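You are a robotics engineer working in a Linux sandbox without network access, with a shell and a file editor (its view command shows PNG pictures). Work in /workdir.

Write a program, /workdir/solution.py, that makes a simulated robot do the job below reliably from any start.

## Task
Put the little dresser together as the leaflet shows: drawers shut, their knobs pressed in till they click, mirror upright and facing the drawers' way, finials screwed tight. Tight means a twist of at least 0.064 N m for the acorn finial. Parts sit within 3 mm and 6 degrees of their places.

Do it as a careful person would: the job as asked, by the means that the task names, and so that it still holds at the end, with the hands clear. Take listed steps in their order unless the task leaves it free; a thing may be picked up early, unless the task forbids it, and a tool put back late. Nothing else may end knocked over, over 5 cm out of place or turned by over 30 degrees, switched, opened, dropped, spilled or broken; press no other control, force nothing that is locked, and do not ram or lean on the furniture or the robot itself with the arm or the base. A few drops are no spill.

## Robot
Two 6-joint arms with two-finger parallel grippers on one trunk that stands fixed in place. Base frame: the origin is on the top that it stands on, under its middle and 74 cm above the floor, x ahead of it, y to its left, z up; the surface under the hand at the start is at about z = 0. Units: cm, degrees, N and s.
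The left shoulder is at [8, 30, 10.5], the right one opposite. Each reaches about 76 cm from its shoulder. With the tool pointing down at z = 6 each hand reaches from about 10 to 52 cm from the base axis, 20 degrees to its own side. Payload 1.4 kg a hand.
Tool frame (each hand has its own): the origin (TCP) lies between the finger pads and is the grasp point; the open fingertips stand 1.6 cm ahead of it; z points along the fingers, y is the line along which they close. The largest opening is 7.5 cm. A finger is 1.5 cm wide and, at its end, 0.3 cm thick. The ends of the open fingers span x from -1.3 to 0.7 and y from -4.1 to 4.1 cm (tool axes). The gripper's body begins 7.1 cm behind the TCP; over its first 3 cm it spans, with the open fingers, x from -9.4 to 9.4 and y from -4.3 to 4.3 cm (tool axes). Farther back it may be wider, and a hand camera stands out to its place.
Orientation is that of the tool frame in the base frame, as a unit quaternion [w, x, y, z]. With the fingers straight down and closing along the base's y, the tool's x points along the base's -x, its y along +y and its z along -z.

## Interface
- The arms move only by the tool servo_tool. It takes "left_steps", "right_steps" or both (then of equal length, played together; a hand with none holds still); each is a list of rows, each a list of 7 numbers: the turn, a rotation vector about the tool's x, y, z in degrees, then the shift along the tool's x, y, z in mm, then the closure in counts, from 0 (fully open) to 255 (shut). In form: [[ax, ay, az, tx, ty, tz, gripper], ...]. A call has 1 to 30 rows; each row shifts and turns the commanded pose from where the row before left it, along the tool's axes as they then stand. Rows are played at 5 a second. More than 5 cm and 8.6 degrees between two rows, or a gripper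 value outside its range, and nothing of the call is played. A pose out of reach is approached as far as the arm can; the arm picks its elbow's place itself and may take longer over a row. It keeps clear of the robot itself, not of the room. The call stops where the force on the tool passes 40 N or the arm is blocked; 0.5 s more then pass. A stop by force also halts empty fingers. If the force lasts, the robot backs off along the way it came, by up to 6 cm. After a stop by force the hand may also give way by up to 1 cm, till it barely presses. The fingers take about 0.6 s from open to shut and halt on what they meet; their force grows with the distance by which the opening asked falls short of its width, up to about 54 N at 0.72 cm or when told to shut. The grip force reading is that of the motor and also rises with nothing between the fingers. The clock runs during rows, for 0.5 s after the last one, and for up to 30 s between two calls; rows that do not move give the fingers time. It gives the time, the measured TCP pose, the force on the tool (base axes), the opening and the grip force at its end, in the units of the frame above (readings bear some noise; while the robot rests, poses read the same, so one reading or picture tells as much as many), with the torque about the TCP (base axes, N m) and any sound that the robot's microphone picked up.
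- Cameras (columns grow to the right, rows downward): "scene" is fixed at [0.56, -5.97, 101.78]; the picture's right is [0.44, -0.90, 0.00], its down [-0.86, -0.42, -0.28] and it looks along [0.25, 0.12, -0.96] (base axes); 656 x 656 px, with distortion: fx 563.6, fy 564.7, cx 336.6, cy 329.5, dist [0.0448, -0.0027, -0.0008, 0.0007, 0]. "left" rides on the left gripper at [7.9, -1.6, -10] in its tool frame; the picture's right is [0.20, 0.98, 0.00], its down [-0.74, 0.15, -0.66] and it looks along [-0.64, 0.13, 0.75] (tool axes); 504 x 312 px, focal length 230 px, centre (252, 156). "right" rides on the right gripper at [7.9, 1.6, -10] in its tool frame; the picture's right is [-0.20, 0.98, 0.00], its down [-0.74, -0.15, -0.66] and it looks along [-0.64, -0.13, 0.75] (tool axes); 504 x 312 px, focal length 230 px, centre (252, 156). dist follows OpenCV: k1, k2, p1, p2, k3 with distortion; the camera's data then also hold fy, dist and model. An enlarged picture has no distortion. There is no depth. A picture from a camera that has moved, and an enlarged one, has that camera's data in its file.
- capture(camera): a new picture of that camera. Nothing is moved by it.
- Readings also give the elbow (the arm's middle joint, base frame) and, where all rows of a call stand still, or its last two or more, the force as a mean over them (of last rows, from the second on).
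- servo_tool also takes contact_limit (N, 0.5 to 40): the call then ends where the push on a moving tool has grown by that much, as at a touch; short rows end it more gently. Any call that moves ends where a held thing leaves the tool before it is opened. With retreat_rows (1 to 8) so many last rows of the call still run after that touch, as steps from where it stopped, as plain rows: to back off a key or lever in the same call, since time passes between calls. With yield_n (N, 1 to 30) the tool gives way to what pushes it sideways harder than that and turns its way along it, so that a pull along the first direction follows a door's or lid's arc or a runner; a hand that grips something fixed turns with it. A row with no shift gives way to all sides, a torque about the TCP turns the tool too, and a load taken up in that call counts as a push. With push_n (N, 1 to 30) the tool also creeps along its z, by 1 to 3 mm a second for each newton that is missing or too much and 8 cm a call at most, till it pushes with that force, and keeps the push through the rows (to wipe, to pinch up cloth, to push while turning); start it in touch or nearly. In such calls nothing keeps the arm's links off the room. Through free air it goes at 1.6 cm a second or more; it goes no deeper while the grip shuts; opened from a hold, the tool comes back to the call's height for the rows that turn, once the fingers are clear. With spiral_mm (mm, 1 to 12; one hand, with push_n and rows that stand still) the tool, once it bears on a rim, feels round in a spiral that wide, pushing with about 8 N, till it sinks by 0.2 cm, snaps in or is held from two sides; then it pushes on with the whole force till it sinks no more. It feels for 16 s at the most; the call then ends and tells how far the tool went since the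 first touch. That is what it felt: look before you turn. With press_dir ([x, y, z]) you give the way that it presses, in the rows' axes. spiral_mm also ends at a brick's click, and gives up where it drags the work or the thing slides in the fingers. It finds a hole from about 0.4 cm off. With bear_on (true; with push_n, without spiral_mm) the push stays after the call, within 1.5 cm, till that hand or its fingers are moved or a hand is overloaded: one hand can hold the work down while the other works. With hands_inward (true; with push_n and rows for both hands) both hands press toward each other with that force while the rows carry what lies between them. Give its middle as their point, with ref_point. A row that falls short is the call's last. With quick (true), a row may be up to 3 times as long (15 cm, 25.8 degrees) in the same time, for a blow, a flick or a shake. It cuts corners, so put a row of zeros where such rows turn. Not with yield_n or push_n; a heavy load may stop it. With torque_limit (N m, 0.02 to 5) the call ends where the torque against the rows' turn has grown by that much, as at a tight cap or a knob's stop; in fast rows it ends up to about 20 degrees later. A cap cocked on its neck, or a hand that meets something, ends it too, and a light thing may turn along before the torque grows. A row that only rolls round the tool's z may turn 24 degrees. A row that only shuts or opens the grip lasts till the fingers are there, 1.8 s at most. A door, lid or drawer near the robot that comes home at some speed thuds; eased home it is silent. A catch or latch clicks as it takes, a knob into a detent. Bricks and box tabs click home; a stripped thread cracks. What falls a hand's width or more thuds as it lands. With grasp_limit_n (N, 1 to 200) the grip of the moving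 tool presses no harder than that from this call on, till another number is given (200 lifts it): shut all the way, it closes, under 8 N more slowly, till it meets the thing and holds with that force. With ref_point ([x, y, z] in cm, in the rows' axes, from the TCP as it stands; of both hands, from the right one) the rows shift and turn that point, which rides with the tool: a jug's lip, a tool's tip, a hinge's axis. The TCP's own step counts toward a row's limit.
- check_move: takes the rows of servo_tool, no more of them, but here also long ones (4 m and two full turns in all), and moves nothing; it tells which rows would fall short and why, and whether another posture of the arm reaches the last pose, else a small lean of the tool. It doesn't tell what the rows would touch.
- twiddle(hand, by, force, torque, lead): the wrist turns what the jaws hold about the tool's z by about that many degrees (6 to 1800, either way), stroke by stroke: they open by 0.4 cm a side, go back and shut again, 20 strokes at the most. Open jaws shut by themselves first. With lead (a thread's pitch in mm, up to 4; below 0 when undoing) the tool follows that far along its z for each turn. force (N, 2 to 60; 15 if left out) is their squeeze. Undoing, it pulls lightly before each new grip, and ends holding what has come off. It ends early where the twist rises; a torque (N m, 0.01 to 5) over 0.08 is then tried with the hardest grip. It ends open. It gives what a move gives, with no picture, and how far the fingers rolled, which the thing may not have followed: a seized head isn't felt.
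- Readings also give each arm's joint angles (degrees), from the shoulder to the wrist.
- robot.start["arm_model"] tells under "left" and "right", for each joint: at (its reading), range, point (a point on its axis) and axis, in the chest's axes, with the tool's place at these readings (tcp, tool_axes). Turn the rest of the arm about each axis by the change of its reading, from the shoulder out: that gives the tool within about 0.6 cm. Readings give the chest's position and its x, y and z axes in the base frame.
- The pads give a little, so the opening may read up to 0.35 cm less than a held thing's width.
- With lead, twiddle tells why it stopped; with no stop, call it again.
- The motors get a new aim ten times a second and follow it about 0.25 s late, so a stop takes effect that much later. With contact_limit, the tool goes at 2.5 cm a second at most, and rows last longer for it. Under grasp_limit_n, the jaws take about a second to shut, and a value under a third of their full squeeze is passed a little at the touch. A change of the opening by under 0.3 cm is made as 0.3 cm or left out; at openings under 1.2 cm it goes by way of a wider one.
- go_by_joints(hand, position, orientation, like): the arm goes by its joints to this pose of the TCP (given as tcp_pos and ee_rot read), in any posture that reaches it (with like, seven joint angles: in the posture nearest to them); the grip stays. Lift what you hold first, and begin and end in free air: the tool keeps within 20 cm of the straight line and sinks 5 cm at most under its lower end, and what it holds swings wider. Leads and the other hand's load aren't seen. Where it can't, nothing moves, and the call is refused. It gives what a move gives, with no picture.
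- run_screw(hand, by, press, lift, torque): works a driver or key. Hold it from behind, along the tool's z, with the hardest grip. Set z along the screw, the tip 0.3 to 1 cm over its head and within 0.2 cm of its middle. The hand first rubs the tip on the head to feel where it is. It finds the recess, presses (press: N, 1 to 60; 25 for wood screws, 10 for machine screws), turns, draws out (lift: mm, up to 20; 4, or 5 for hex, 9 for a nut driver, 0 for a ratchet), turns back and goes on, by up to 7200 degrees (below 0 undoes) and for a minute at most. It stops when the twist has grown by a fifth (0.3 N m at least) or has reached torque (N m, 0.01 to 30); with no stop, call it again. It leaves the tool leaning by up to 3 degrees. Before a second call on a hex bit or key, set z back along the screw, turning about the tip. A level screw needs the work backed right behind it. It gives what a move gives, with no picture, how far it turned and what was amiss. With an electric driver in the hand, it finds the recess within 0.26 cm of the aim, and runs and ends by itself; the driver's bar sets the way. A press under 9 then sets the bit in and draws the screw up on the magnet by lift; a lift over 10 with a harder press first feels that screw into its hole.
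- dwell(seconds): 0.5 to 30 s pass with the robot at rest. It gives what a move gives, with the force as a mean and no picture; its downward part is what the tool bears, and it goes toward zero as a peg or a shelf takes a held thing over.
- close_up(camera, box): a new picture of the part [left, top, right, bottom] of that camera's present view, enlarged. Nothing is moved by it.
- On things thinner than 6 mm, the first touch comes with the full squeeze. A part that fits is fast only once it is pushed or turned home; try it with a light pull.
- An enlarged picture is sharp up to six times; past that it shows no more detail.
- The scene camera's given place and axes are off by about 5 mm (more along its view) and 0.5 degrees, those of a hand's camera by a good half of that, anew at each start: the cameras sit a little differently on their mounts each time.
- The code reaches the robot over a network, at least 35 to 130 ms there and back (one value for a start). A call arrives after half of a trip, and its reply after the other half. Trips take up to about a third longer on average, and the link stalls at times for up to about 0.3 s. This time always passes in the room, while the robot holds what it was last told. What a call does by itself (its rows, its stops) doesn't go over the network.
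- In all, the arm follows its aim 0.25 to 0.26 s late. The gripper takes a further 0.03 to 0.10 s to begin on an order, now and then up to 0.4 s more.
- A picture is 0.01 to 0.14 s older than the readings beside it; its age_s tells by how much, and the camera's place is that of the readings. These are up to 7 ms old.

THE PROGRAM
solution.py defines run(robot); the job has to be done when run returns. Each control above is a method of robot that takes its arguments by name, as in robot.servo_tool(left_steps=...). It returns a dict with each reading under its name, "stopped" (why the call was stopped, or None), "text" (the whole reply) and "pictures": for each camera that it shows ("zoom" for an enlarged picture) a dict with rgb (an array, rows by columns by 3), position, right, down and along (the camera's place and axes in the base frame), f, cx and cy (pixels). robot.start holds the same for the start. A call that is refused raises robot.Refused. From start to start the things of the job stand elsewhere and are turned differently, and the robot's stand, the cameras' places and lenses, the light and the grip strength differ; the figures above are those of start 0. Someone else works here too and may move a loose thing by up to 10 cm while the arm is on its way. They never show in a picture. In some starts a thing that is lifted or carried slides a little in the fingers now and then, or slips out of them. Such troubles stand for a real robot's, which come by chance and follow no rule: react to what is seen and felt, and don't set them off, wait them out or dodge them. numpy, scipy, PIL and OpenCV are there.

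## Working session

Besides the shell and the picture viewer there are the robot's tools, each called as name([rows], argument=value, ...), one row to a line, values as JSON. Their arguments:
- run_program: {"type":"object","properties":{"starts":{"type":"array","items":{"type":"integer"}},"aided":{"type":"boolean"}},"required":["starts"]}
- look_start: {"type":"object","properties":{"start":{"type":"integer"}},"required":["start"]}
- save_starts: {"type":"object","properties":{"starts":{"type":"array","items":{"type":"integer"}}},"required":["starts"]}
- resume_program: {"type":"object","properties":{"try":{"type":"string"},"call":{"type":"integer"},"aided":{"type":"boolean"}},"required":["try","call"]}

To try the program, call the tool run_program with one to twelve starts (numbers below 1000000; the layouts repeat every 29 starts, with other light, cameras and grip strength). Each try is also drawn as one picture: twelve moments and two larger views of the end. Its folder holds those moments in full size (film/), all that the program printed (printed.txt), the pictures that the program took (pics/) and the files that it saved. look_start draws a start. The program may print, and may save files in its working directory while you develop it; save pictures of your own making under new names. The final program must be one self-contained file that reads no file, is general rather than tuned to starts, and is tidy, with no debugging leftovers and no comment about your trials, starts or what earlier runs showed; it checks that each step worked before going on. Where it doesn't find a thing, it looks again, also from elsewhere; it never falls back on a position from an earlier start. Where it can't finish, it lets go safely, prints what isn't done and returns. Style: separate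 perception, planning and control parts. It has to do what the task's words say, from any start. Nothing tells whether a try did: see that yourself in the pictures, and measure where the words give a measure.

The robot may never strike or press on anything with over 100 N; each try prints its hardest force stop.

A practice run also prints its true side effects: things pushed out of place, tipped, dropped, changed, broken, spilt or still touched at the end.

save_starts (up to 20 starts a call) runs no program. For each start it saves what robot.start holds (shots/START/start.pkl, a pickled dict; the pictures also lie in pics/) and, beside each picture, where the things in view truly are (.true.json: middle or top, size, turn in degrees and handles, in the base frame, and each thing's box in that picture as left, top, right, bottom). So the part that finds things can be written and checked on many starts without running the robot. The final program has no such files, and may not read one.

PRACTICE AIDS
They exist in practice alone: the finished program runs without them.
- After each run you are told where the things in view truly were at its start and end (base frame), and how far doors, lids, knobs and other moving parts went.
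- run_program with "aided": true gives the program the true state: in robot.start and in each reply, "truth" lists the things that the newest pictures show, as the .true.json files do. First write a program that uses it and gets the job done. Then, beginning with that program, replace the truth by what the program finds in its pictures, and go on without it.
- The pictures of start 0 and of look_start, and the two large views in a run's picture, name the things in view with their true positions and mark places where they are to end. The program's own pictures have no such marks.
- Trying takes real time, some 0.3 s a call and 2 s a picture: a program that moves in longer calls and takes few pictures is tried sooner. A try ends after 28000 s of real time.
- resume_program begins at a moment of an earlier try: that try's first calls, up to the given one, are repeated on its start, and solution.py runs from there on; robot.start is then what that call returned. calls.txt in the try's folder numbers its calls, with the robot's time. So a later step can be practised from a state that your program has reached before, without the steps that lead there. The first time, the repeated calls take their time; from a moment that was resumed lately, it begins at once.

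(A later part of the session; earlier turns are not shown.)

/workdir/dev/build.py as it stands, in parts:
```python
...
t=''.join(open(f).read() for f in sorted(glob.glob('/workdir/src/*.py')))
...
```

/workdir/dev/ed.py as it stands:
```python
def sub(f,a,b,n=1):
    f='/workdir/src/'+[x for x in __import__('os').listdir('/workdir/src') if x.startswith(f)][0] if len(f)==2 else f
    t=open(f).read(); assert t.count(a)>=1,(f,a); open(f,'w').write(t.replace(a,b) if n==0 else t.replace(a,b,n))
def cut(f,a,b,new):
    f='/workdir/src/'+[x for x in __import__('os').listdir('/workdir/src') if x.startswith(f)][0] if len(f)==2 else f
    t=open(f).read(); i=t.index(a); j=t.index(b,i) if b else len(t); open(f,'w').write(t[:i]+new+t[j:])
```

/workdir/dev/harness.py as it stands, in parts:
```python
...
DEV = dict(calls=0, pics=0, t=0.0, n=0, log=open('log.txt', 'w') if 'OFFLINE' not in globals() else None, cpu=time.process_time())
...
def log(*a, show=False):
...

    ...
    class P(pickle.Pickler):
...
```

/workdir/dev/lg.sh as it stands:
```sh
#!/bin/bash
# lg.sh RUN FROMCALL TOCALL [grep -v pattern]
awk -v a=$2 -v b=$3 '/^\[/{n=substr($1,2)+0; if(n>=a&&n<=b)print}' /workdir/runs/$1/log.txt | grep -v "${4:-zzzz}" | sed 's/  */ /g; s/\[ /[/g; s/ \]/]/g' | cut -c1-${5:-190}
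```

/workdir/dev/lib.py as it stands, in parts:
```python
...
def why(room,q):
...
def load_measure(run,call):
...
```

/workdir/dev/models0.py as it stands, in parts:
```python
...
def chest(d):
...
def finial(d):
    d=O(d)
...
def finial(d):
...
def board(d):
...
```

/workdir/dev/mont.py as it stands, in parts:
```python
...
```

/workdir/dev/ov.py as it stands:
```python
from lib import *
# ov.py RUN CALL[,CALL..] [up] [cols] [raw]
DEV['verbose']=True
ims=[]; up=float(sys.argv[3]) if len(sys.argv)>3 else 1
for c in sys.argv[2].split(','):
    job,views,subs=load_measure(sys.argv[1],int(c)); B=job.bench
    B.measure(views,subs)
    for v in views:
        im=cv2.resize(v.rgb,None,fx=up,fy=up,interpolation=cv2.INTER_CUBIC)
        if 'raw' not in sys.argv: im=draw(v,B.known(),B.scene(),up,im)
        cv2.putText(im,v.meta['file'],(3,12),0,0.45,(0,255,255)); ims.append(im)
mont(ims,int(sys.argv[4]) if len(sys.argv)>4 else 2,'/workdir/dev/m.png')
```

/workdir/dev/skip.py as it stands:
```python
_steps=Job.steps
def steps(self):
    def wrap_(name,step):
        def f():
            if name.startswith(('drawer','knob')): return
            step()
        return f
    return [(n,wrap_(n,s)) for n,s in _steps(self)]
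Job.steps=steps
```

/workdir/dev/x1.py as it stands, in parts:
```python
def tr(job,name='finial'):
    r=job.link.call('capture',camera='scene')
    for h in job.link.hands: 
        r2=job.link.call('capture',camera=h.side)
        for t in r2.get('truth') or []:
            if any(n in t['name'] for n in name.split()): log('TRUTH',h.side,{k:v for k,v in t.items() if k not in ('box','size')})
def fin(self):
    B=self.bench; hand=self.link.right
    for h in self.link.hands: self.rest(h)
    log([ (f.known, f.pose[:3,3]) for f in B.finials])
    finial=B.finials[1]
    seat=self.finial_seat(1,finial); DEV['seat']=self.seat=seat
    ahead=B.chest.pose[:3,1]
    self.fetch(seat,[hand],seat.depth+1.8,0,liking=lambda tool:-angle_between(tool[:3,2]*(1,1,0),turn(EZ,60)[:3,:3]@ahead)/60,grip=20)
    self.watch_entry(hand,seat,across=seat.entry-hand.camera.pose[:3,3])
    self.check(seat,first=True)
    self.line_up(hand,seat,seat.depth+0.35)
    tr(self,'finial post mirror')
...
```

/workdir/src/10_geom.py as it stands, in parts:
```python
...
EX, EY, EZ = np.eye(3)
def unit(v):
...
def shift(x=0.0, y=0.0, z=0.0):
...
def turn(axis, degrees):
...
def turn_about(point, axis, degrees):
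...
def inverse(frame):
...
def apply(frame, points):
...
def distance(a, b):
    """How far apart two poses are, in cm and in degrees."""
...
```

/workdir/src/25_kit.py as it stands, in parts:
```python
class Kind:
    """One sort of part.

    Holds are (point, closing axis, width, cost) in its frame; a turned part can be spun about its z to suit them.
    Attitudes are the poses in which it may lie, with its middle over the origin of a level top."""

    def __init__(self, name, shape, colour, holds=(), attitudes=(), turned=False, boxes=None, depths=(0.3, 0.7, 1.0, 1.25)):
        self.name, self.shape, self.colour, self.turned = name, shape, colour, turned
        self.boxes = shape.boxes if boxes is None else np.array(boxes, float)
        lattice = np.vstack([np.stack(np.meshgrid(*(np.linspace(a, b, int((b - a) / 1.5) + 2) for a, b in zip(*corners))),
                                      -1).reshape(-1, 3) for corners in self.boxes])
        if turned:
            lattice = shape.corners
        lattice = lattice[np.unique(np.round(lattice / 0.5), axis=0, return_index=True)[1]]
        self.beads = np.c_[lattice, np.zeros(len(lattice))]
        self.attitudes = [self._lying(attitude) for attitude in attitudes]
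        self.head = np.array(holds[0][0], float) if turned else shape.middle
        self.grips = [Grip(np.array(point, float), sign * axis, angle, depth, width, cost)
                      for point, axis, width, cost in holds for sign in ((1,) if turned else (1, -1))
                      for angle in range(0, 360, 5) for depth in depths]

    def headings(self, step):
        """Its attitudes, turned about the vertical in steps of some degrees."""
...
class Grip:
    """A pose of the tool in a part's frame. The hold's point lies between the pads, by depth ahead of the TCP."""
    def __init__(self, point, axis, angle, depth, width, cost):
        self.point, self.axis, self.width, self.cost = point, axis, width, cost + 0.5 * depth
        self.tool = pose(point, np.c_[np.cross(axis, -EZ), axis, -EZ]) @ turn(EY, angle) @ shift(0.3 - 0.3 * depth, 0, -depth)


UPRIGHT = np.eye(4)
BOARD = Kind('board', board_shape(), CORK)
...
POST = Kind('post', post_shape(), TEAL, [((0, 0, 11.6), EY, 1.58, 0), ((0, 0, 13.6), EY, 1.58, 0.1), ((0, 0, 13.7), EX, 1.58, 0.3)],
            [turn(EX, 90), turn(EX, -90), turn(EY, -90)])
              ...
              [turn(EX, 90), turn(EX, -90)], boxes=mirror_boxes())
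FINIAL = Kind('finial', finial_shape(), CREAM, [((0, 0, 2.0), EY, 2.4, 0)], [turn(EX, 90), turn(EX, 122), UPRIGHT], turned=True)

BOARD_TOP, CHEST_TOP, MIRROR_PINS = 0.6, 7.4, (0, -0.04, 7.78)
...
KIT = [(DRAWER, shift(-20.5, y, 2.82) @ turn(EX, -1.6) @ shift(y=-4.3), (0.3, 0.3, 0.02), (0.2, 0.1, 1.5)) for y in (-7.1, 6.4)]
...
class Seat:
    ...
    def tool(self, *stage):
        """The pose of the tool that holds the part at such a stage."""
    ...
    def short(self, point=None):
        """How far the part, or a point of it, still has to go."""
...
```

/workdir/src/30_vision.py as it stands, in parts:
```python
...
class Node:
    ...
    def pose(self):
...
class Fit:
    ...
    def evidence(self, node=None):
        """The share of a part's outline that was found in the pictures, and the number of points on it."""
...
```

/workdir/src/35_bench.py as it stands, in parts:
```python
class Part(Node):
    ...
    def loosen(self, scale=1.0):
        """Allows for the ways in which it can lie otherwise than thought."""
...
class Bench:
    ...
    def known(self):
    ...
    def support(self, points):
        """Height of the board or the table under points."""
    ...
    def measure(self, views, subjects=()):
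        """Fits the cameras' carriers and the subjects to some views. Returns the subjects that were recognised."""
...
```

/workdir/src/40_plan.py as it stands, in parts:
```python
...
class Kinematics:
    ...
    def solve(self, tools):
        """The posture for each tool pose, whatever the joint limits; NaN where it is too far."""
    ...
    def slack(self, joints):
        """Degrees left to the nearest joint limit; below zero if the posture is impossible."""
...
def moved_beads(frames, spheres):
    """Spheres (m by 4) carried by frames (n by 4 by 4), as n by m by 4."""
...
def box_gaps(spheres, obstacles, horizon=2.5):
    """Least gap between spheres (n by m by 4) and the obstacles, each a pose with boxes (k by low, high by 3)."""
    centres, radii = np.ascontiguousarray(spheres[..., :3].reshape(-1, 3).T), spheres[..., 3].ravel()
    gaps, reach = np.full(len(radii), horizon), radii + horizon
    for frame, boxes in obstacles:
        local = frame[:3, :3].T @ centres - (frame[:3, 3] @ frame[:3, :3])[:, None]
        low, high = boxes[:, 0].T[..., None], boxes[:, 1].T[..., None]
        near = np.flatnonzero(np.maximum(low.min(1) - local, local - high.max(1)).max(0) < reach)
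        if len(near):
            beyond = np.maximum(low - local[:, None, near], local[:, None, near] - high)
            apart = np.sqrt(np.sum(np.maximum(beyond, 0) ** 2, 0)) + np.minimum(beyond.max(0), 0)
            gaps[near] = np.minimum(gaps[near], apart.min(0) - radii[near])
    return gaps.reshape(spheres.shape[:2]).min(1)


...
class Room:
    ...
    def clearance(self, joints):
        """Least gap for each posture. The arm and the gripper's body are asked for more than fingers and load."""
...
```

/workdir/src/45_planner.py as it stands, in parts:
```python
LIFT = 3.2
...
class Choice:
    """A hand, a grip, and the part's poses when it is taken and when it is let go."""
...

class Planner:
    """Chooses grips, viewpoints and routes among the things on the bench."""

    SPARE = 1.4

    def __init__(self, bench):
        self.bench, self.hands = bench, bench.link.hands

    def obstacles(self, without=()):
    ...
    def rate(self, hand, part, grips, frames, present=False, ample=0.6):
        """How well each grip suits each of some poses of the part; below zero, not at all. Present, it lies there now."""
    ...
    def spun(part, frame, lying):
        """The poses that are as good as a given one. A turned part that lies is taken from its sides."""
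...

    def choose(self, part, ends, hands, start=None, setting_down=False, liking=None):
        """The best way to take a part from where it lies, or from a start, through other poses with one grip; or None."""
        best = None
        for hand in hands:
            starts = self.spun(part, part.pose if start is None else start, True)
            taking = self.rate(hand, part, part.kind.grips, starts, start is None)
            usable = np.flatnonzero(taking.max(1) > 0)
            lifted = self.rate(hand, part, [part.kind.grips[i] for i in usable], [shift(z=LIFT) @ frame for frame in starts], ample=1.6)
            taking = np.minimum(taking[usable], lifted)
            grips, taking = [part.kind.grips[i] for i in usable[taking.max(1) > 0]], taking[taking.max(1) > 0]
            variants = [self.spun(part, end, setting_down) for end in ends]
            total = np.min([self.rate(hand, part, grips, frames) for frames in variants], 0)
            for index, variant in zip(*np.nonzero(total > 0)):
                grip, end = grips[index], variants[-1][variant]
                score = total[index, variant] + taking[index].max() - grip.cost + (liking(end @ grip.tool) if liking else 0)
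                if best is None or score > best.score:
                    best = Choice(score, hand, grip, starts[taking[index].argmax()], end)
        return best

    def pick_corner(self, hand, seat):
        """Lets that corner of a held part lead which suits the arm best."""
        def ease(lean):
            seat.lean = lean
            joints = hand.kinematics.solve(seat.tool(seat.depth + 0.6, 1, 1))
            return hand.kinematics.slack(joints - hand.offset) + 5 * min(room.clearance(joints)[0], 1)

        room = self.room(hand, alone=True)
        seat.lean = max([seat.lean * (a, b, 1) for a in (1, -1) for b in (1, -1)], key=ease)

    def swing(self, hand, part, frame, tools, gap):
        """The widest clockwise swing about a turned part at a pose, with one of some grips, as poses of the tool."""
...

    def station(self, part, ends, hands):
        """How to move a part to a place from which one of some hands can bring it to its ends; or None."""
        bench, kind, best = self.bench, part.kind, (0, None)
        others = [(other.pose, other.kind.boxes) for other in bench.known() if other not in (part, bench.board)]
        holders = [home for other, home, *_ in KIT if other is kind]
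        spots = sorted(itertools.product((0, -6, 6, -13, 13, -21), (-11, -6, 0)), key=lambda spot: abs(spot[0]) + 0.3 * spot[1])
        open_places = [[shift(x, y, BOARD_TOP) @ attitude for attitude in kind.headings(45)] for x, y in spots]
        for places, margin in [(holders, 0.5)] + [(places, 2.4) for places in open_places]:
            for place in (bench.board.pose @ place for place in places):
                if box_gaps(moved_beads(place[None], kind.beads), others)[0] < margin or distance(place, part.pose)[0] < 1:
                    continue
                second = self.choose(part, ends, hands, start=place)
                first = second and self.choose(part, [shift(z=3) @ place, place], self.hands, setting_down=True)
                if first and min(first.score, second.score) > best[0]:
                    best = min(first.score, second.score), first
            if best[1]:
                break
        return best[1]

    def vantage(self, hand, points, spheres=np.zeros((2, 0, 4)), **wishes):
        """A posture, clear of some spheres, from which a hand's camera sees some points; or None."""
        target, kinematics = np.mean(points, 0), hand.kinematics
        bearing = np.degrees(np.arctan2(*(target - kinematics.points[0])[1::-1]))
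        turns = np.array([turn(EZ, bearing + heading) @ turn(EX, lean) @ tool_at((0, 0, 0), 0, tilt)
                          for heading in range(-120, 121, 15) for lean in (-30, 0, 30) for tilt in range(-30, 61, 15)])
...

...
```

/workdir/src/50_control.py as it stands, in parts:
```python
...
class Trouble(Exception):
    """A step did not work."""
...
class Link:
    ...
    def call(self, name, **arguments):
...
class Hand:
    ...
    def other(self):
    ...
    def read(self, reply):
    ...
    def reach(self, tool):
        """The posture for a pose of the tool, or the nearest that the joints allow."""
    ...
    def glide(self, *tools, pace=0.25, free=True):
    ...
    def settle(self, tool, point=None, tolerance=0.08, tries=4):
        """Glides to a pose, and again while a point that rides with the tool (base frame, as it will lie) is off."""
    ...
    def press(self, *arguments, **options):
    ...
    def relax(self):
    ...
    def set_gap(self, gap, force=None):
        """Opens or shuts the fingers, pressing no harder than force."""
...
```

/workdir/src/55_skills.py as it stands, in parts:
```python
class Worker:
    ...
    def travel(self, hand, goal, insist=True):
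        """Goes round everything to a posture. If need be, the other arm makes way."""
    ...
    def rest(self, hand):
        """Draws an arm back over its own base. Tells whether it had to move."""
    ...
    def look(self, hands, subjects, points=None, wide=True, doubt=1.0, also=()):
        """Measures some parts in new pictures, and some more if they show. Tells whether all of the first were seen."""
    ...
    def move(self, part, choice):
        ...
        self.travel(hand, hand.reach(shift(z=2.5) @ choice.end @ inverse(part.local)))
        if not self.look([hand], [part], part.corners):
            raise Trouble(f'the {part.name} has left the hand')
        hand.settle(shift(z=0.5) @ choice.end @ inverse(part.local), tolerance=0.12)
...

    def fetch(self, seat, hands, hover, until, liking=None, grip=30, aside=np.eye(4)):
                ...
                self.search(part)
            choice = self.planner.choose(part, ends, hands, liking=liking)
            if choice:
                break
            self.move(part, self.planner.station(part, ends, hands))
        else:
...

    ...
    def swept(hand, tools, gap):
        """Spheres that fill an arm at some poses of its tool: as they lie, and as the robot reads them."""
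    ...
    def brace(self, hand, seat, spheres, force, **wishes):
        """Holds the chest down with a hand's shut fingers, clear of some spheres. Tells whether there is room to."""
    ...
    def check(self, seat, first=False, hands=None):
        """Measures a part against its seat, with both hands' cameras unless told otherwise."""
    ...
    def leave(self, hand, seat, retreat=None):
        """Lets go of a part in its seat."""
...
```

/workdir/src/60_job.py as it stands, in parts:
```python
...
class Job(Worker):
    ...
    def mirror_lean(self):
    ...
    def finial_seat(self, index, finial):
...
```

View /workdir/dev/m.png

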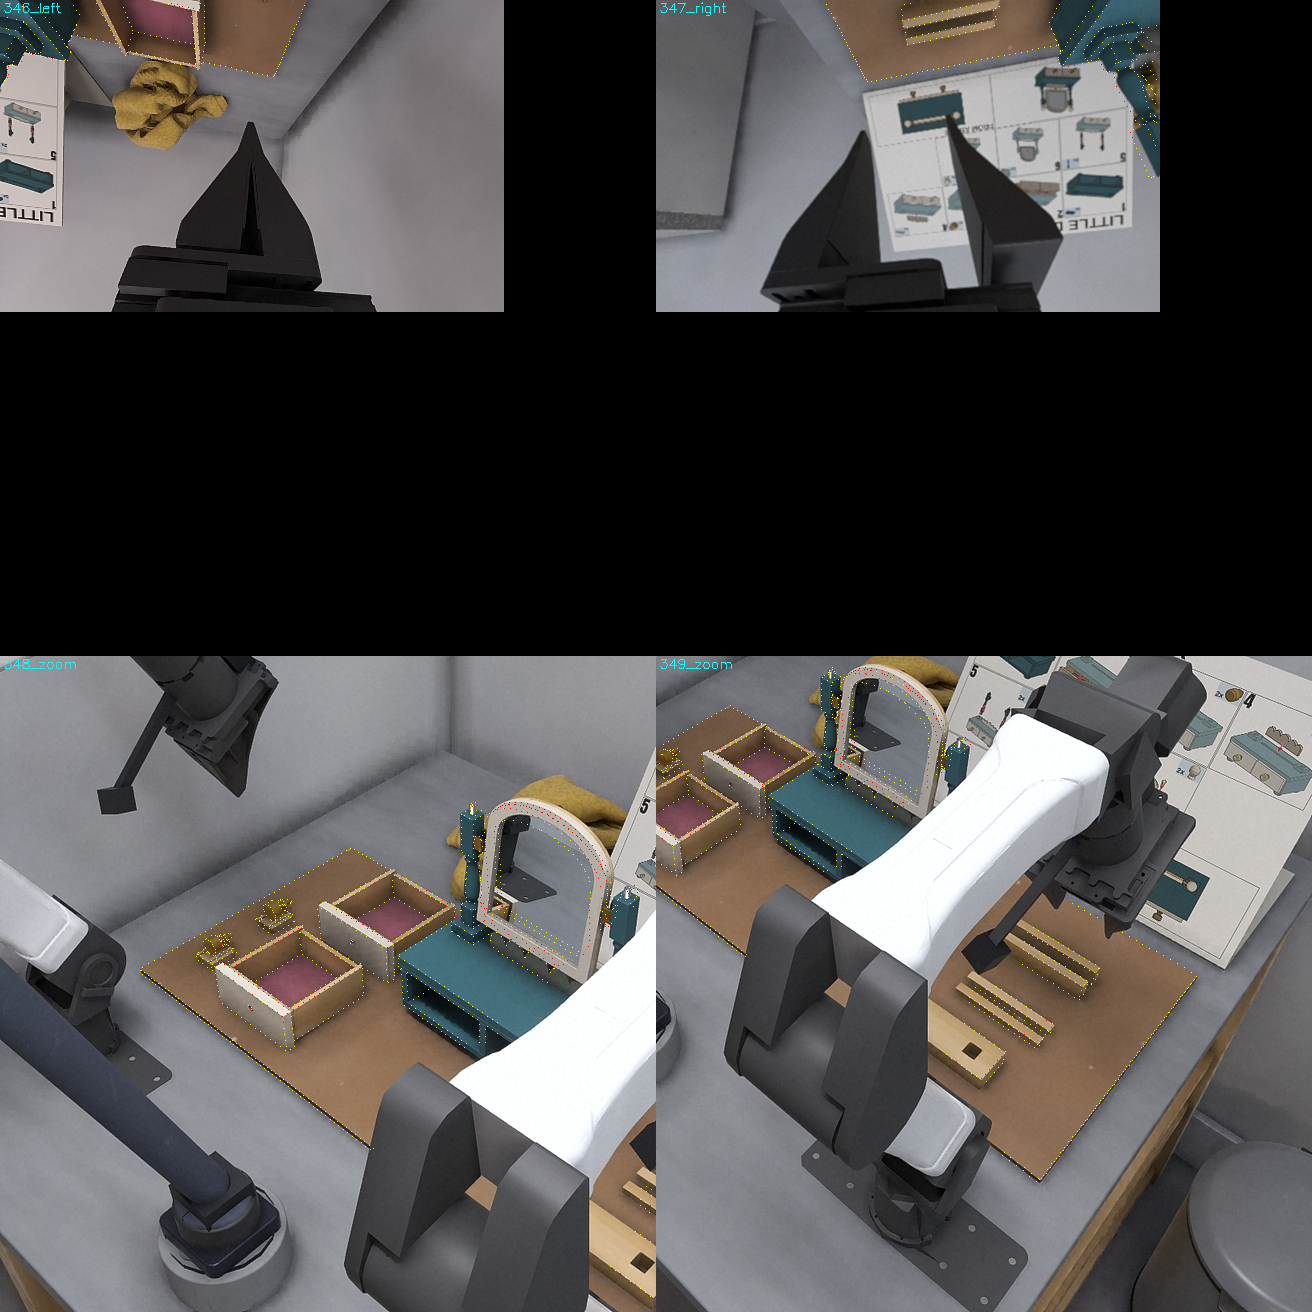

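```bash
cd /workdir/dev; cat > e_.py <<'E'
from ed import *
sub('25','''        self.grips = [Grip(np.array(point, float), sign * axis, angle, depth, width, cost)
                      for point, axis, width, cost in holds for sign in ((1,) if turned else (1, -1))
                      for angle in range(0, 360, 5) for depth in depths]
''','''        self.grips, self.rough_grips = ([Grip(np.array(point, float), sign * unit(axis), angle, depth, width, cost)
                                         for point, axis, width, cost in some for sign in (1, -1)[:2 - (turned and not axis[2])]
                                         for angle in range(0, 360, step) for depth in depths]
                                        for some, step in ((holds, 5), (rough, 10)))
''')
sub('25','''holds=(), attitudes=(), turned=False, boxes=None,''','''holds=(), attitudes=(), turned=False, boxes=None, rough=(),
                ''')
sub('25','''    Attitudes are the poses''','''    Rough holds are good only for moving it. Attitudes are the poses''')
sub('25','''        self.tool = pose(point, np.c_[np.cross(axis, -EZ), axis, -EZ]) @''','''        ahead = unit(axis * axis[2] - EZ + 1e-6 * EX * axis[2])
        self.tool = pose(point, np.c_[np.cross(axis, ahead), axis, ahead]) @''')
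sub('25',"[turn(EX, 90), turn(EX, 122), UPRIGHT], turned=True)","""[turn(EX, 90), turn(EX, 122), UPRIGHT], turned=True,
              rough=[((0, 0, 2.0), (0, 0.84, 0.54), 2.55, 1.0), ((0, 0, 1.7), EZ, 3.4, 1.5)])""")
cut('45','    def choose(','    def pick_corner(','''    def takings(self, hand, part, grips, start=None):
        """Those grips with which a hand can take and lift a part where it lies, or at a start; with their scores and poses."""
        starts = self.spun(part, part.pose if start is None else start, True)
        scores = self.rate(hand, part, grips, starts, start is None)
        usable = np.flatnonzero(scores.max(1) > 0)
        lifted = self.rate(hand, part, [grips[i] for i in usable], [shift(z=LIFT) @ frame for frame in starts], ample=1.6)
        return {grips[i]: (row.max(), starts[row.argmax()]) for i, row in zip(usable, np.minimum(scores[usable], lifted)) if row.max() > 0}

    def endings(self, hand, part, grips, ends, setting_down=False):
        """Each of the grips that suits all of some poses of a part, with its score and the last of those poses."""
        variants = [self.spun(part, end, setting_down) for end in ends]
        total = np.min([self.rate(hand, part, grips, frames) for frames in variants], 0)
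        return [(grips[index], total[index, variant], variants[-1][variant]) for index, variant in zip(*np.nonzero(total > 0))]

    @staticmethod
    def paired(hand, takings, endings, liking=None):
        return [Choice(score + takings[grip][0] - grip.cost + (liking(end @ grip.tool) if liking else 0), hand, grip, takings[grip][1], end)
                for grip, score, end in endings if grip in takings]

    def choose(self, part, ends, hands, liking=None):
        """The best way to take a part from where it lies through other poses with one grip; or None."""
        choices = []
        for hand in hands:
            takings = self.takings(hand, part, part.kind.grips)
            choices += self.paired(hand, takings, self.endings(hand, part, list(takings), ends), liking)
        return best_of(choices)

''')
cut('45','    def station(','    def vantage(','''    def places(self, part, zones=()):
        """Lists of poses in which a part can be set down outside some zones: in its holders, then on each open spot."""
        bench, kind = self.bench, part.kind
        others = [(other.pose, other.kind.boxes) for other in bench.known() if other not in (part, bench.board)]
        spots = sorted(itertools.product((0, -6, 6, -13, 13, -20, 20, -27, 27, -33, 33), (-12.5, -7, -1, 5, 11)),
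                       key=lambda spot: abs(spot[0]) + 0.6 * spot[1])
        groups = [([home for other, home, *_ in KIT if other is kind and kind is not POST], 0.5, others)]
        groups += [([shift(x, y, BOARD_TOP) @ attitude for attitude in kind.headings(45)], 2.4,
                    others + [(bench.board.pose, BOARD.boxes[1:])]) for x, y in spots]
        for homes, margin, obstacles in groups:
            frames = bench.board.pose @ np.reshape(homes, (-1, 4, 4))
            spheres = moved_beads(frames, kind.beads)
            free = (box_gaps(spheres, obstacles) > margin) & (box_gaps(spheres, zones) > 0) & bench.support(spheres[..., :3]).all(1)
            yield [frame for frame in frames[free] if np.max(distance(frame, part.pose) / np.array([1, 20])) > 1]

    def station(self, part, ends=None, hands=(), liking=None, zones=()):
        """How to move a part to a place outside some zones, from which one of some hands can bring it to its ends; or None."""
        kind = part.kind
        here = {hand: self.takings(hand, part, kind.grips + kind.rough_grips) for hand in self.hands}
        there = {hand: self.endings(hand, part, kind.grips, ends) for hand in hands}
        for places in self.places(part, zones) if any(here.values()) else []:
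            choices = []
            for place in places:
                first = best_of(choice for hand, takings in here.items() for choice in self.paired(
                    hand, takings, self.endings(hand, part, list(takings), [shift(z=3) @ place, place], True)))
                second = first and best_of(choice for hand, endings in there.items() for choice in self.paired(
                    hand, self.takings(hand, part, list({ending[0]: 0 for ending in endings}), place), endings, liking))
                if second or first and not hands:
                    first.score += second.score if second else 0
                    choices.append(first)
            if choices:
                return best_of(choices)
        return None

''')
sub('45','''class Planner:''','''def best_of(choices):
    return max(choices, key=lambda choice: choice.score, default=None)


class Planner:''')
sub('40','''    return gaps.reshape(spheres.shape[:2]).min(1)''','''    return gaps.reshape(spheres.shape[:2]).min(1, initial=horizon)''')
sub('55','''self.planner.choose(part, ends, hands, liking=liking)''','''self.planner.choose(part, ends, hands, liking)''')
sub('55','''self.planner.station(part, ends, hands))''','''self.planner.station(part, ends, hands, liking))''')
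sub('55','''        if not self.look([hand], [part], part.corners):
            raise Trouble(f'the {part.name} has left the hand')''','''        if not self.look([hand], [part], part.corners):
            raise Trouble(f'the {part.name} is not in the hand as it should be')''')
E
python3 e_.py; cat > t28.py <<'E'
from lib import *
job,views,subs=load_measure('035_start17',364); B=job.bench; f=subs[0]; B.measure(views,subs); P=job.planner
for i,h in enumerate(job.link.hands):
    seat=job.finial_seat(i,f); ends=[seat.pose(2.85),seat.pose(0)]; t=time.time()
    print(P.choose(f,ends,[h])); c=P.station(f,ends,[h]); print(time.time()-t)
    if c: print(c.hand.side,c.grip.width,(c.start@c.grip.tool)[:3,2],c.end[:3,3],c.end[:3,2],(c.end@c.grip.tool)[:3,2],c.score)
E
python3 t28.py
```

```text
None
2.0829012393951416
None
2.2436399459838867
```

```bash
cd /workdir/dev; cat > t29.py <<'E'
from lib import *
job,views,subs=load_measure('035_start17',364); B=job.bench; f=subs[0]; B.measure(views,subs); P=job.planner
print(apply(inverse(B.chest.pose),f.middle))
for h in job.link.hands:
    for w in (2.4,2.55,3.4):
        G=[g for g in f.kind.grips+f.kind.rough_grips if g.width==w]; S=P.spun(f,f.pose,True)
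        tools=(np.array(S)[None]@np.array([g.tool for g in G])[:,None]).reshape(-1,4,4); q=h.kinematics.solve(tools); ok=(h.kinematics.slack(q-h.offset)>3)&(tools[:,2,2]<0.1)
        room=P.room(h,w+1.4,alone=True,without=[f]); g=room.clearance(q[ok]); i=g.argmax(); print(h.side,w,ok.sum(),g.max().round(2),(g>0.05).sum(),tools[ok][i][:3,2],tools[ok][i][:3,0],len(P.takings(h,f,G)))
    why(room,q[ok][i])
E
python3 t29.py
```

```text
[12.26 -5.1   1.2 ]
left 2.4 336 -0.52 0 [ 0.8   0.1  -0.59] [-0.54  0.56 -0.63] 0
left 2.55 408 0.15 2 [ 0.52 -0.01 -0.85] [0.8  0.36 0.49] 0
left 3.4 344 -0.11 0 [-0.09 -0.15 -0.98] [ 0.27  0.95 -0.17] 0
arm [2.5, 2.5, 2.5, 2.5, 2.5, 2.5, 2.5, 2.5, 2.5, 2.5, 2.5, 2.5, 2.5] other [19.4] self [-7.4]
gripper [2.5, 2.5, 2.5, 0.2, 2.5, 2.5, 2.5, 2.5, 2.5, 2.5, 2.2, 2.5, 2.5] other [13.1] self [16.3]
fingers [1.3, 2.5, 0.7, 0.2, 2.5, 2.5, 2.5, 2.5, 2.5, 2.5, 2.5, 2.5, 2.5] other [14.] self [23.5]
right 2.4 801 -0.41 0 [ 0.58 -0.17 -0.79] [ 0.76 -0.22  0.61] 0
right 2.55 592 -0.12 0 [ 0.76  0.11 -0.64] [-0.57 -0.34 -0.75] 0
right 3.4 458 0.1 6 [ 0.15  0.63 -0.77] [-0.24 -0.73 -0.64] 0
arm [2.5, 2.5, 2.5, 2.5, 2.5, 2.5, 2.5, 2.5, 2.5, 2.5, 2.5, 2.5, 2.5] other [46.9] self [-7.4]
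gripper [2.5, 2.5, 1.3, 2.2, 2.5, 2.5, 2.5, 2.5, 2.5, 2.5, 1.6, 2.5, 2.5] other [38.9] self [9.7]
fingers [1.1, 2.5, 0.5, 0.1, 2.5, 2.5, 2.5, 2.5, 2.5, 2.5, 1.6, 2.5, 2.5] other [38.8] self [16.2]
```

```bash
cd /workdir; sed -i 's/^    finial=B.finials\[1\]/    finial=B.finials[0]/' dev/x1.py; python3 dev/build.py last=fin resume=runs/033_start17/state_end dev/skip.py dev/x1.py
```

```text
runs/033_start17/state_end_343.pkl call 343
```

resume_program(try="033_start17", call=343, aided=true)

```text
start 17: the program ran to its end; ended at 665 s after 72 calls; force stops 0; side effects: mini finial0 is still touched; picture: runs/036_start17/film.png
truly, at the start (base frame, cm): little teal chest middle [27.0, 1.1, 4.9], turned -18.0 degrees; little drawer middle [23.7, 19.3, 2.8], turned -91.0 degrees; little drawer middle [37.2, 19.1, 2.8], turned -91.0 degrees; scalloped rail middle [27.7, -24.8, 2.4], turned -91.0 degrees; mirror post middle [20.8, -19.2, 8.4], turned -91.0 degrees; arched mirror middle [35.7, -24.9, 7.8], turned -91.0 degrees; brass drawer knob middle [23.2, 30.3, 2.4], turned -91.0 degrees; brass drawer knob middle [31.2, 30.2, 2.4], turned -91.0 degrees; acorn finial middle [12.6, -21.1, 1.2], turned 139.0 degrees; acorn finial middle [29.4, -13.1, 1.8], turned -109.0 degrees; dresser leaflet middle [57.6, -18.3, 13.3], turned -90.0 degrees; yellow t-shirt middle [58.9, 15.6, 3.5], its own corners (two of the hem, then the upper outer ends) [[61.3, 9.6, 0.1], [56.6, 14.7, 0.1], [60.0, 26.2, 0.1], [62.8, 18.0, 0.1]], the middle of its top edge [61.0, 17.2, 7.7], 17% lying open; dresser project board middle [30.5, -1.3, 1.4], turned -91.0 degrees
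truly, at the end (base frame, cm): little teal chest middle [34.8, -1.6, 4.9], turned -92.0 degrees; little drawer middle [23.7, 19.2, 2.8], turned -91.0 degrees; little drawer middle [37.2, 19.1, 2.8], turned -91.0 degrees; scalloped rail middle [36.8, -1.7, 8.9], turned -92.0 degrees; mirror post middle [37.1, 6.6, 15.0], turned -93.0 degrees; mirror post middle [36.5, -10.0, 15.0], turned 88.0 degrees; arched mirror middle [36.7, -1.7, 18.6], turned -92.0 degrees; brass drawer knob middle [23.2, 30.3, 2.4], turned -91.0 degrees; brass drawer knob middle [31.2, 30.2, 2.4], turned -91.0 degrees; acorn finial middle [36.4, -10.5, 24.6], turned 112.0 degrees; acorn finial middle [29.2, -13.7, 1.8], turned -106.0 degrees; dresser project board middle [30.5, -1.3, 1.4], turned -91.0 degrees; dresser leaflet middle [57.6, -18.3, 13.3], turned -90.0 degrees; yellow t-shirt middle [58.9, 15.6, 3.5], its own corners (two of the hem, then the upper outer ends) [[61.3, 9.6, 0.1], [56.6, 14.7, 0.1], [60.0, 26.2, 0.1], [62.8, 18.0, 0.1]], the middle of its top edge [61.0, 17.2, 7.7], 17% lying open
[415 664s] end pics 25 cpu 11 wall 194
```

```bash
cd /workdir; dev/lg.sh 036_start17 345 420 'glide\|gap' 200 | grep -v 'travel\|measure 1' | tail -30; python3 dev/ov.py 036_start17 $(ls runs/036_start17/m*.pkl | tail -1 | sed 's/.*m0//; s/.pkl//') 1.4 2 | tail -1
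```

```text
[348 542s] measure 2 finial ev 0.83/143 mv 0.04/0.2 hands 0.00/0.0 0.03/0.1 cpu 0.1
[348 542s] take finial left z [-0.58 -0.41 -0.7] x [0.33 0.67 -0.66] depth 1.25 score 11.88
[348 542s] near limit right [42.2 -4.2 28.3 -3.2 6.2 -9.9]
[354 562s] measure 2 finial ev 0.81/202 mv 0.20/1.8 hands 0.48/0.5 0.00/0.0 cpu 0.2
[365 586s] measure 2 finial ev 0.89/285 mv 0.27/0.6 hands 0.17/0.3 0.00/0.0 cpu 0.2
[377 607s] orient finial 0.62 [17.88 -0.95 1.9] [-0.63 0.77 -0.1] was [-0.68 0.73 -0.03]
[377 607s] measure 2 finial ev 0.82/203 mv 0.18/7.7 hands 0.00/0.0 0.02/0.1 cpu 0.1
[377 607s] take finial right z [0.12 -0.12 -0.99] x [0.69 -0.71 0.17] depth 1.0 score 6.43
[379 614s] near limit right [89.8 -36.7 22.3 -1.8 -26.6 90.8]
[382 620s] measure 2 finial ev 0.77/207 mv 0.19/0.6 hands 0.00/0.0 0.08/0.2 cpu 0.2
[389 630s] near limit right [76.2 8.3 -7.7 -4.2 -5. 50.5]
[397 648s] measure 4 finial ev 0.79/345 mv 0.25/0.6 post ev 0.69/628 mv 0.25/2.0 chest ev 0.88/227 mv 0.24/0.6 post ev 0.00/0 mv 0.31/0.6 ABSENT mirror ev 0.00/0 mv 0.27/0.6 ABSENT hands 0.04/0.3 0.29
[397 648s] check finial in -1.70 tip -1.70 aside [0.09 0.12 0.] turn [2. -0.4 -0.6]
[402 655s] measure 2 finial ev 0.79/293 mv 0.23/0.4 post ev 0.68/404 mv 0.11/0.3 chest ev 0.00/0 mv 0.04/0.2 ABSENT post ev 0.00/0 mv 0.07/0.2 ABSENT mirror ev 0.34/477 mv 1.53/11.1 hands 0.12/0.2 0.1
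[402 655s] check finial in -0.41 tip -0.41 aside [-0.13 0.01 0.] turn [-0.3 0.2 -0.6]
[407 660s] measure 2 finial ev 0.77/281 mv 0.05/0.1 post ev 0.70/378 mv 0.02/0.2 chest ev 0.00/0 mv 0.04/0.2 ABSENT post ev 0.00/0 mv 0.07/0.2 ABSENT mirror ev 0.42/470 mv 0.17/1.0 hands 0.04/0.1 0.04
[407 660s] check finial in -0.00 tip -0.00 aside [-0.02 -0.08 0.] turn [0.6 0.6 -0.3]
[412 664s] measure 2 finial ev 0.79/284 mv 0.14/0.3 post ev 0.68/402 mv 0.04/0.1 chest ev 0.00/0 mv 0.04/0.1 ABSENT post ev 0.00/0 mv 0.06/0.1 ABSENT mirror ev 0.40/445 mv 0.10/0.4 hands 0.05/0.1 0.13
[412 664s] check finial in -0.25 tip -0.25 aside [-0.02 0.01 0.] turn [-0.2 0.1 0.2]
[414 664s] TRUTH left {'name': 'mirror post', 'centre': [37.1, 6.6, 15.0], 'yaw': -93.0, 'tilt': 0, 'foot_top_z': [7.2, 22.7]}
[414 664s] TRUTH left {'name': 'mirror post', 'centre': [36.5, -10.0, 15.0], 'yaw': 88.0, 'tilt': 0, 'foot_top_z': [7.2, 22.7]}
[414 664s] TRUTH left {'name': 'arched mirror', 'centre': [36.7, -1.7, 18.6], 'yaw': -92.0, 'tilt': 9, 'foot_top_z': [11.4, 25.8]}
[414 664s] TRUTH left {'name': 'acorn finial', 'centre': [36.4, -10.5, 24.6], 'yaw': 112.0, 'tilt': 1, 'foot_top_z': [22.9, 26.3]}
[414 664s] TRUTH left {'name': 'acorn finial', 'centre': [29.2, -13.7, 1.8], 'yaw': -106.0, 'tilt': 90, 'foot_top_z': [0.1, 3.4]}
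[415 664s] TRUTH right {'name': 'mirror post', 'centre': [37.1, 6.6, 15.0], 'yaw': -93.0, 'tilt': 0, 'foot_top_z': [7.2, 22.7]}
[415 664s] TRUTH right {'name': 'mirror post', 'centre': [36.5, -10.0, 15.0], 'yaw': 88.0, 'tilt': 0, 'foot_top_z': [7.2, 22.7]}
[415 664s] TRUTH right {'name': 'arched mirror', 'centre': [36.7, -1.7, 18.6], 'yaw': -92.0, 'tilt': 9, 'foot_top_z': [11.4, 25.8]}
[415 664s] TRUTH right {'name': 'acorn finial', 'centre': [36.4, -10.5, 24.6], 'yaw': 112.0, 'tilt': 1, 'foot_top_z': [22.9, 26.4]}
[415 664s] TRUTH right {'name': 'acorn finial', 'centre': [29.2, -13.7, 1.8], 'yaw': -106.0, 'tilt': 90, 'foot_top_z': [0.1, 3.4]}
[415 664s] end pics 25 cpu 11 wall 194
[0 0s]   measure 2 finial ev 0.79/284 mv 0.14/0.3 post ev 0.68/402 mv 0.04/0.1 chest ev 0.00/0 mv 0.04/0.1 ABSENT post ev 0.00/0 mv 0.06/0.1 ABSENT mirror ev 0.40/445 mv 0.10/0.4 hands 0.05/0.1 0.13/0.3 cpu 0.8
```

View /workdir/dev/m.png

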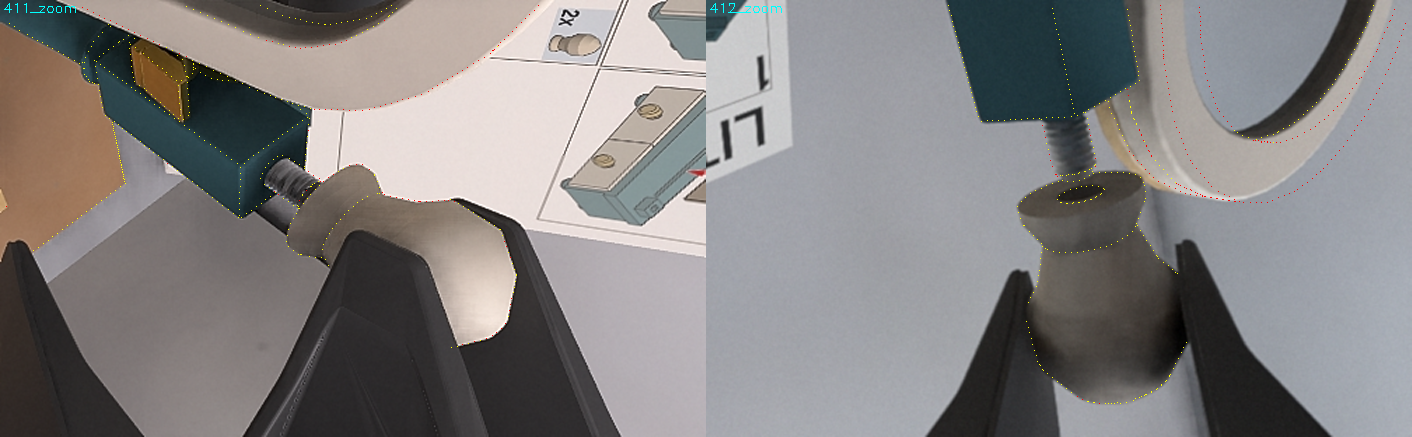

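```bash
cd /workdir/dev; cat > t30.py <<'E'
from lib import *
for run,c in (('035_start17',349),('036_start17',397),('036_start17',412)):
    job,views,subs=load_measure(run,c); B=job.bench; m=B.mirror; best=[]
    for a in (-9,-4,0,4,9):
        m.place(B.chest.pose@shift(0,2.11,10.84)@turn_about(MIRROR_PINS,EX,a)); m.loosen(0.5); r=B.measure(views,[m]); best.append((round(B.last_fit.evidence(m)[0],2),round(job.mirror_lean(),1)))
    print(run,c,best)
E
python3 t30.py; cat >> x1.py <<'E'
def state(self):
    seat=self.seat
    return seat.depth-seat.short()
def fin2(self):
    B=self.bench; hand=self.link.right; seat=self.seat
    hand.glide(seat.tool(seat.depth-0.3),pace=0.05,free=False); self.check(seat)
    for f,sway in ((1.5,0.1),(3,0.2),(5,0.2)):
        hand.press(seat.tool(seat.short()-0.2),f*seat.way_in,seat.entry,sway,14); self.check(seat)
    hand.relax(); self.check(seat); tr(self)
    grip=inverse(seat.part.local); centre=seat.entry
    arc=[turn_about(centre,EZ,-a)@seat.tool(seat.short()) for a in range(0,125,5)]
    q=hand.kinematics.solve(np.array(arc)); log('slack',hand.kinematics.slack(q-hand.offset).round(0)); log('clear',self.planner.room(hand,without=[B.posts[1]],alone=True).clearance(q).round(1))
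    self.rest(hand.other)
    n=int(np.argmin(np.r_[hand.kinematics.slack(q-hand.offset)>6,False]))
    for k in range(0,n-1,6):
        hand.glide(*arc[k+1:min(k+7,n)],pace=0.4,free=False); self.check(seat,hands=[hand]); tr(self)
_steps3=Job.steps
Job.steps=lambda self:_steps3(self)+[('fin2',lambda:fin2(self))]
E
cat > /tmp/p.py <<'E'
s=open('/workdir/dev/x1.py').read()
s=s.replace("""    r=job.link.call('capture',camera='scene')
    for h in job.link.hands: 
""","""    for h in job.link.hands[1:]: 
""").replace("log('TRUTH',h.side,{k:v for k,v in t.items() if k not in ('box','size')})","t['centre'][2]>10 and log('TRUTH',*[v for k,v in t.items() if k not in ('box','size','foot_top_z')])")
open('/workdir/dev/x1.py','w').write(s)
E
python3 /tmp/p.py; cd ..; python3 dev/build.py last=fin2 resume=runs/036_start17/state_end dev/skip.py dev/x1.py
```

```text
035_start17 349 [(0.65, np.float64(-8.0)), (0.65, np.float64(-8.0)), (0.64, np.float64(-8.1)), (0.64, np.float64(-8.2)), (0.6, np.float64(-8.8))]
036_start17 397 [(0.61, np.float64(-8.1)), (0.6, np.float64(-8.1)), (0.61, np.float64(-8.1)), (0.6, np.float64(-8.1)), (0.43, np.float64(-8.2))]
036_start17 412 [(0.6, np.float64(-9.2)), (0.61, np.float64(-8.8)), (0.61, np.float64(-8.6)), (0.59, np.float64(-8.4)), (0.0, np.float64(9.0))]
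runs/036_start17/state_end_415.pkl call 415
```

resume_program(try="036_start17", call=415, aided=true)

```text
start 17: the program ran to its end; ended at 709 s after 27 calls; force stops 0; side effects: mini finial0 is still touched; picture: runs/037_start17/film.png
truly, at the start (base frame, cm): little teal chest middle [27.0, 1.1, 4.9], turned -18.0 degrees; little drawer middle [23.7, 19.3, 2.8], turned -91.0 degrees; little drawer middle [37.2, 19.1, 2.8], turned -91.0 degrees; scalloped rail middle [27.7, -24.8, 2.4], turned -91.0 degrees; mirror post middle [20.8, -19.2, 8.4], turned -91.0 degrees; arched mirror middle [35.7, -24.9, 7.8], turned -91.0 degrees; brass drawer knob middle [23.2, 30.3, 2.4], turned -91.0 degrees; brass drawer knob middle [31.2, 30.2, 2.4], turned -91.0 degrees; acorn finial middle [12.6, -21.1, 1.2], turned 139.0 degrees; acorn finial middle [29.4, -13.1, 1.8], turned -109.0 degrees; dresser leaflet middle [57.6, -18.3, 13.3], turned -90.0 degrees; yellow t-shirt middle [58.9, 15.6, 3.5], its own corners (two of the hem, then the upper outer ends) [[61.3, 9.6, 0.1], [56.6, 14.7, 0.1], [60.0, 26.2, 0.1], [62.8, 18.0, 0.1]], the middle of its top edge [61.0, 17.2, 7.7], 17% lying open; dresser project board middle [30.5, -1.3, 1.4], turned -91.0 degrees
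truly, at the end (base frame, cm): little teal chest middle [34.8, -1.6, 4.9], turned -92.0 degrees; little drawer middle [23.7, 19.2, 2.8], turned -91.0 degrees; little drawer middle [37.2, 19.1, 2.8], turned -91.0 degrees; scalloped rail middle [36.8, -1.7, 8.9], turned -92.0 degrees; mirror post middle [37.1, 6.5, 15.0], turned -92.0 degrees; mirror post middle [36.5, -10.0, 15.0], turned 85.0 degrees; arched mirror middle [36.8, -1.8, 18.6], turned -92.0 degrees; brass drawer knob middle [23.2, 30.3, 2.4], turned -91.0 degrees; brass drawer knob middle [31.2, 30.2, 2.4], turned -91.0 degrees; acorn finial middle [36.4, -10.6, 24.0], turned 27.0 degrees; dresser project board middle [30.5, -1.3, 1.4], turned -91.0 degrees; dresser leaflet middle [57.6, -18.3, 13.3], turned -90.0 degrees; yellow t-shirt middle [58.9, 15.6, 3.5], its own corners (two of the hem, then the upper outer ends) [[61.3, 9.6, 0.1], [56.6, 14.7, 0.1], [60.0, 26.2, 0.1], [62.8, 18.0, 0.1]], the middle of its top edge [61.0, 17.2, 7.7], 17% lying open
[442 709s] end pics 17 cpu 4 wall 124
```

```bash
cd /workdir; dev/lg.sh 037_start17 415 450 'gap\|measure' 220 | tail -40; python3 dev/ov.py 037_start17 428,441 1 3 | tail -1
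```

```text
[415 664s] == fin2
[416 667s] glide right want [0.07 -0.01 1.33 -1.44 -0.18 -0.29] left [-0.03 -0. 0.58 -0.55 0.3 -0.09] err [-0.07 0.04 -0.25]
[418 667s] check finial in 0.06 tip 0.06 aside [-0.06 -0.04 0.] turn [-0.2 -0.1 -0.2]
[419 671s] press right [-0. 0. -1.5] (0.1, 14) moved [-0.09 -0.03 -0.31] turned [-0.2 0.2 0.]
[421 671s] check finial in 0.39 tip 0.39 aside [-0.01 0.03 0.] turn [-0.3 0.2 -0.2]
[422 675s] press right [-0. 0. -3.] (0.2, 14) moved [0.1 0.1 0.05] turned [0. -0.7 0.2]
[424 675s] check finial in 0.39 tip 0.39 aside [-0. 0.02 0.] turn [-0.6 0.5 0.]
[425 679s] press right [-0.1 0. -5.] (0.2, 14) moved [-0. -0.1 -0.02] turned [-0.2 -0.5 0.2]
[427 679s] check finial in 0.38 tip 0.38 aside [0.03 0.06 0.] turn [-0.2 0.1 -0.]
[430 681s] check finial in 0.39 tip 0.39 aside [-0.04 0.03 0.] turn [-0.2 -0.2 1.]
[431 681s] TRUTH acorn finial [36.4, -10.5, 24.0] 113.0 0
[431 681s] slack [43. 42. 41. 40. 39. 39. 39. 40. 41. 42. 43. 41. 35. 28. 23. 18. 14. 11. -6. -29. -44. -55. -64. -72. -99.]
[431 681s] clear [1.6 1.5 1.4 1.3 1.2 1.1 1.1 1. 1. 1. 1. 1. 1. 1. 1. 0.9 0.9 0.8 -5.9 -29.2 -44.5 -55. -63.6 -72. -99.]
[433 691s] travel left to [27.7 30.04 19.55] q [0. -28. 22. -24. 0. 0.] left [0.55 -0.14 0.42 0.05 -0.89 -0.3] cpu 0.1
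[434 696s] glide right want [22.68 -6.7 4.14 -0.86 -52.6 -11.58] left [0.69 0.14 0.17 0.12 -1.15 -0.28] err [-0.09 0.08 -0.25]
[435 696s] check finial in 0.39 tip 0.39 aside [-0.02 0.04 0.] turn [-0.1 -0.6 -29.]
[436 696s] TRUTH acorn finial [36.4, -10.6, 24.0] 82.0 0
[437 702s] glide right want [18.87 12.38 -8.87 4.93 -48.17 -14.34] left [0.5 0.29 -0.06 0.44 -0.67 -0.52] err [-0.15 0.11 -0.19]
[438 702s] check finial in 0.39 tip 0.39 aside [-0.02 -0.01 0.] turn [-0.3 -0.7 -57.8]
[439 702s] TRUTH acorn finial [36.5, -10.5, 24.0] 52.0 0
[440 709s] glide right want [4.77 26.44 -33.48 62.93 -23.86 -58.88] left [0.53 1.36 -0.82 1.97 -0.76 -2.3] err [-0.05 0.34 -0.23]
[441 709s] check finial in 0.46 tip 0.46 aside [0.11 0.2 0.] turn [-0.4 -0.4 -82.]
[442 709s] TRUTH acorn finial [36.4, -10.6, 24.0] 27.0 1
[442 709s] end pics 17 cpu 4 wall 124Traceback (most recent call last):
  File "/workdir/dev/ov.py", line 6, in <module>
    job,views,subs=load_measure(sys.argv[1],int(c)); B=job.bench
                   ~~~~~~~~~~~~^^^^^^^^^^^^^^^^^^^^
  File "/workdir/dev/lib.py", line 42, in load_measure
    job,views,subjects=loads(open(f'{run}/m{call:04d}.pkl','rb').read(),None,None); DEV['job']=job
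                             ~~~~^^^^^^^^^^^^^^^^^^^^^^^^^^^^^^^
FileNotFoundError: [Errno 2] No such file or directory: '/workdir/runs/037_start17/m0428.pkl'
```

View /workdir/dev/m.png

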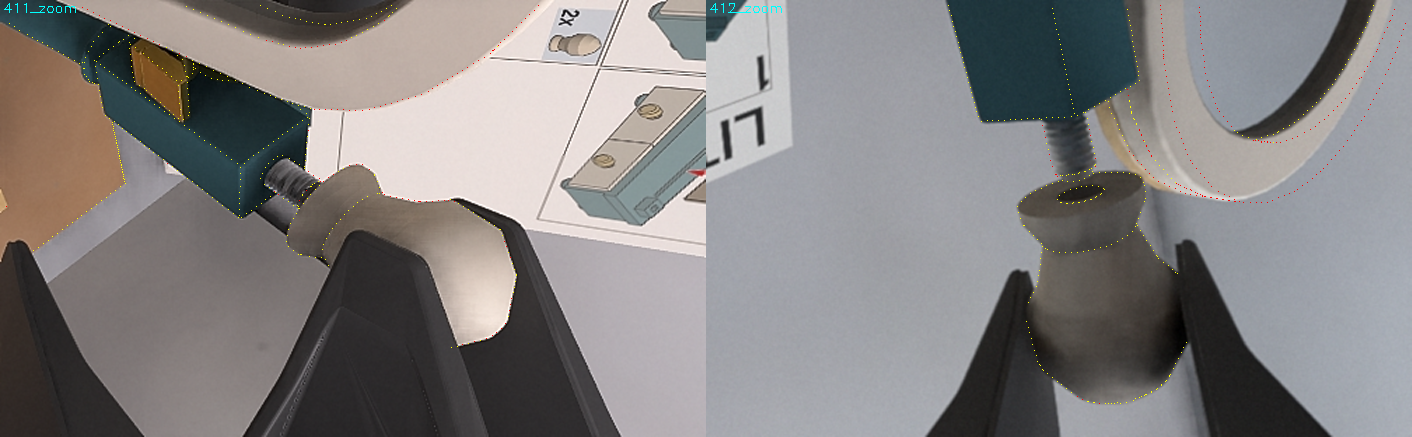

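```bash
cd /workdir/dev; cat >> x1.py <<'E'
def stroke(self,hand,seat,arc,G,n=None):
    frame=pose(apply(seat.part.pose,(0,0,2.0)),self.bench.chest.pose[:3,:3])@shift(z=-2.0)
    tools=[frame@a for a in arc[:n]]
    hand.settle(tools[0],tolerance=0.15,tries=2)
    hand.set_gap(0,G); g=DEV['reply'][hand.side+'_grasp_force']; gap=hand.gap
    hand.glide(*tools[1:],pace=0.7,free=False); r=DEV['reply']
    lag=hand.kinematics.solve(hand.command)-hand.joints
    log('STROKE',G,g,gap,'F',r[hand.side+'_force'],'M',r[hand.side+'_moment'],'lag',lag,r.get('heard') or '')
    return tools
def fin3(self):
    B=self.bench; hand=self.link.right; seat=self.seat; finial=seat.part
    self.leave(hand,seat); self.check(seat,hands=[hand]); tr(self)
    frame=pose(seat.pose()[:3,3],B.chest.pose[:3,:3])
    arc=self.planner.swing(hand,finial,frame,[Grip(finial.kind.head,EY,-t,1.0,2.4,0).tool for t in (45,52,60)],3.5)
    log('arc',len(arc),arc[0][:3,2],arc[-1][:3,2])
    self.brace(hand.other,seat,self.swept(hand,arc[::3],3.5),12,blind=0.0)
    self.arc=arc=[inverse(frame)@a for a in arc]
    hand.set_gap(3.5)
    self.travel(hand,hand.reach(shift(z=3.0)@frame@arc[0]@shift(z=-1)),insist=False); self.check(seat,first=True,hands=[hand])
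    for k in range(8):
        tools=stroke(self,hand,seat,arc,4)
        hand.set_gap(3.5)
        if k<3: self.check(seat,hands=[hand])
        hand.glide(*tools[::-1],pace=0.8); self.check(seat,hands=[hand]); tr(self)
_steps4=Job.steps
Job.steps=lambda self:_steps4(self)+[('fin3',lambda:fin3(self))]
E
cd ..; python3 dev/build.py last=fin3 resume=runs/037_start17/state_end dev/skip.py dev/x1.py
```

```text
runs/037_start17/state_end_442.pkl call 442
```

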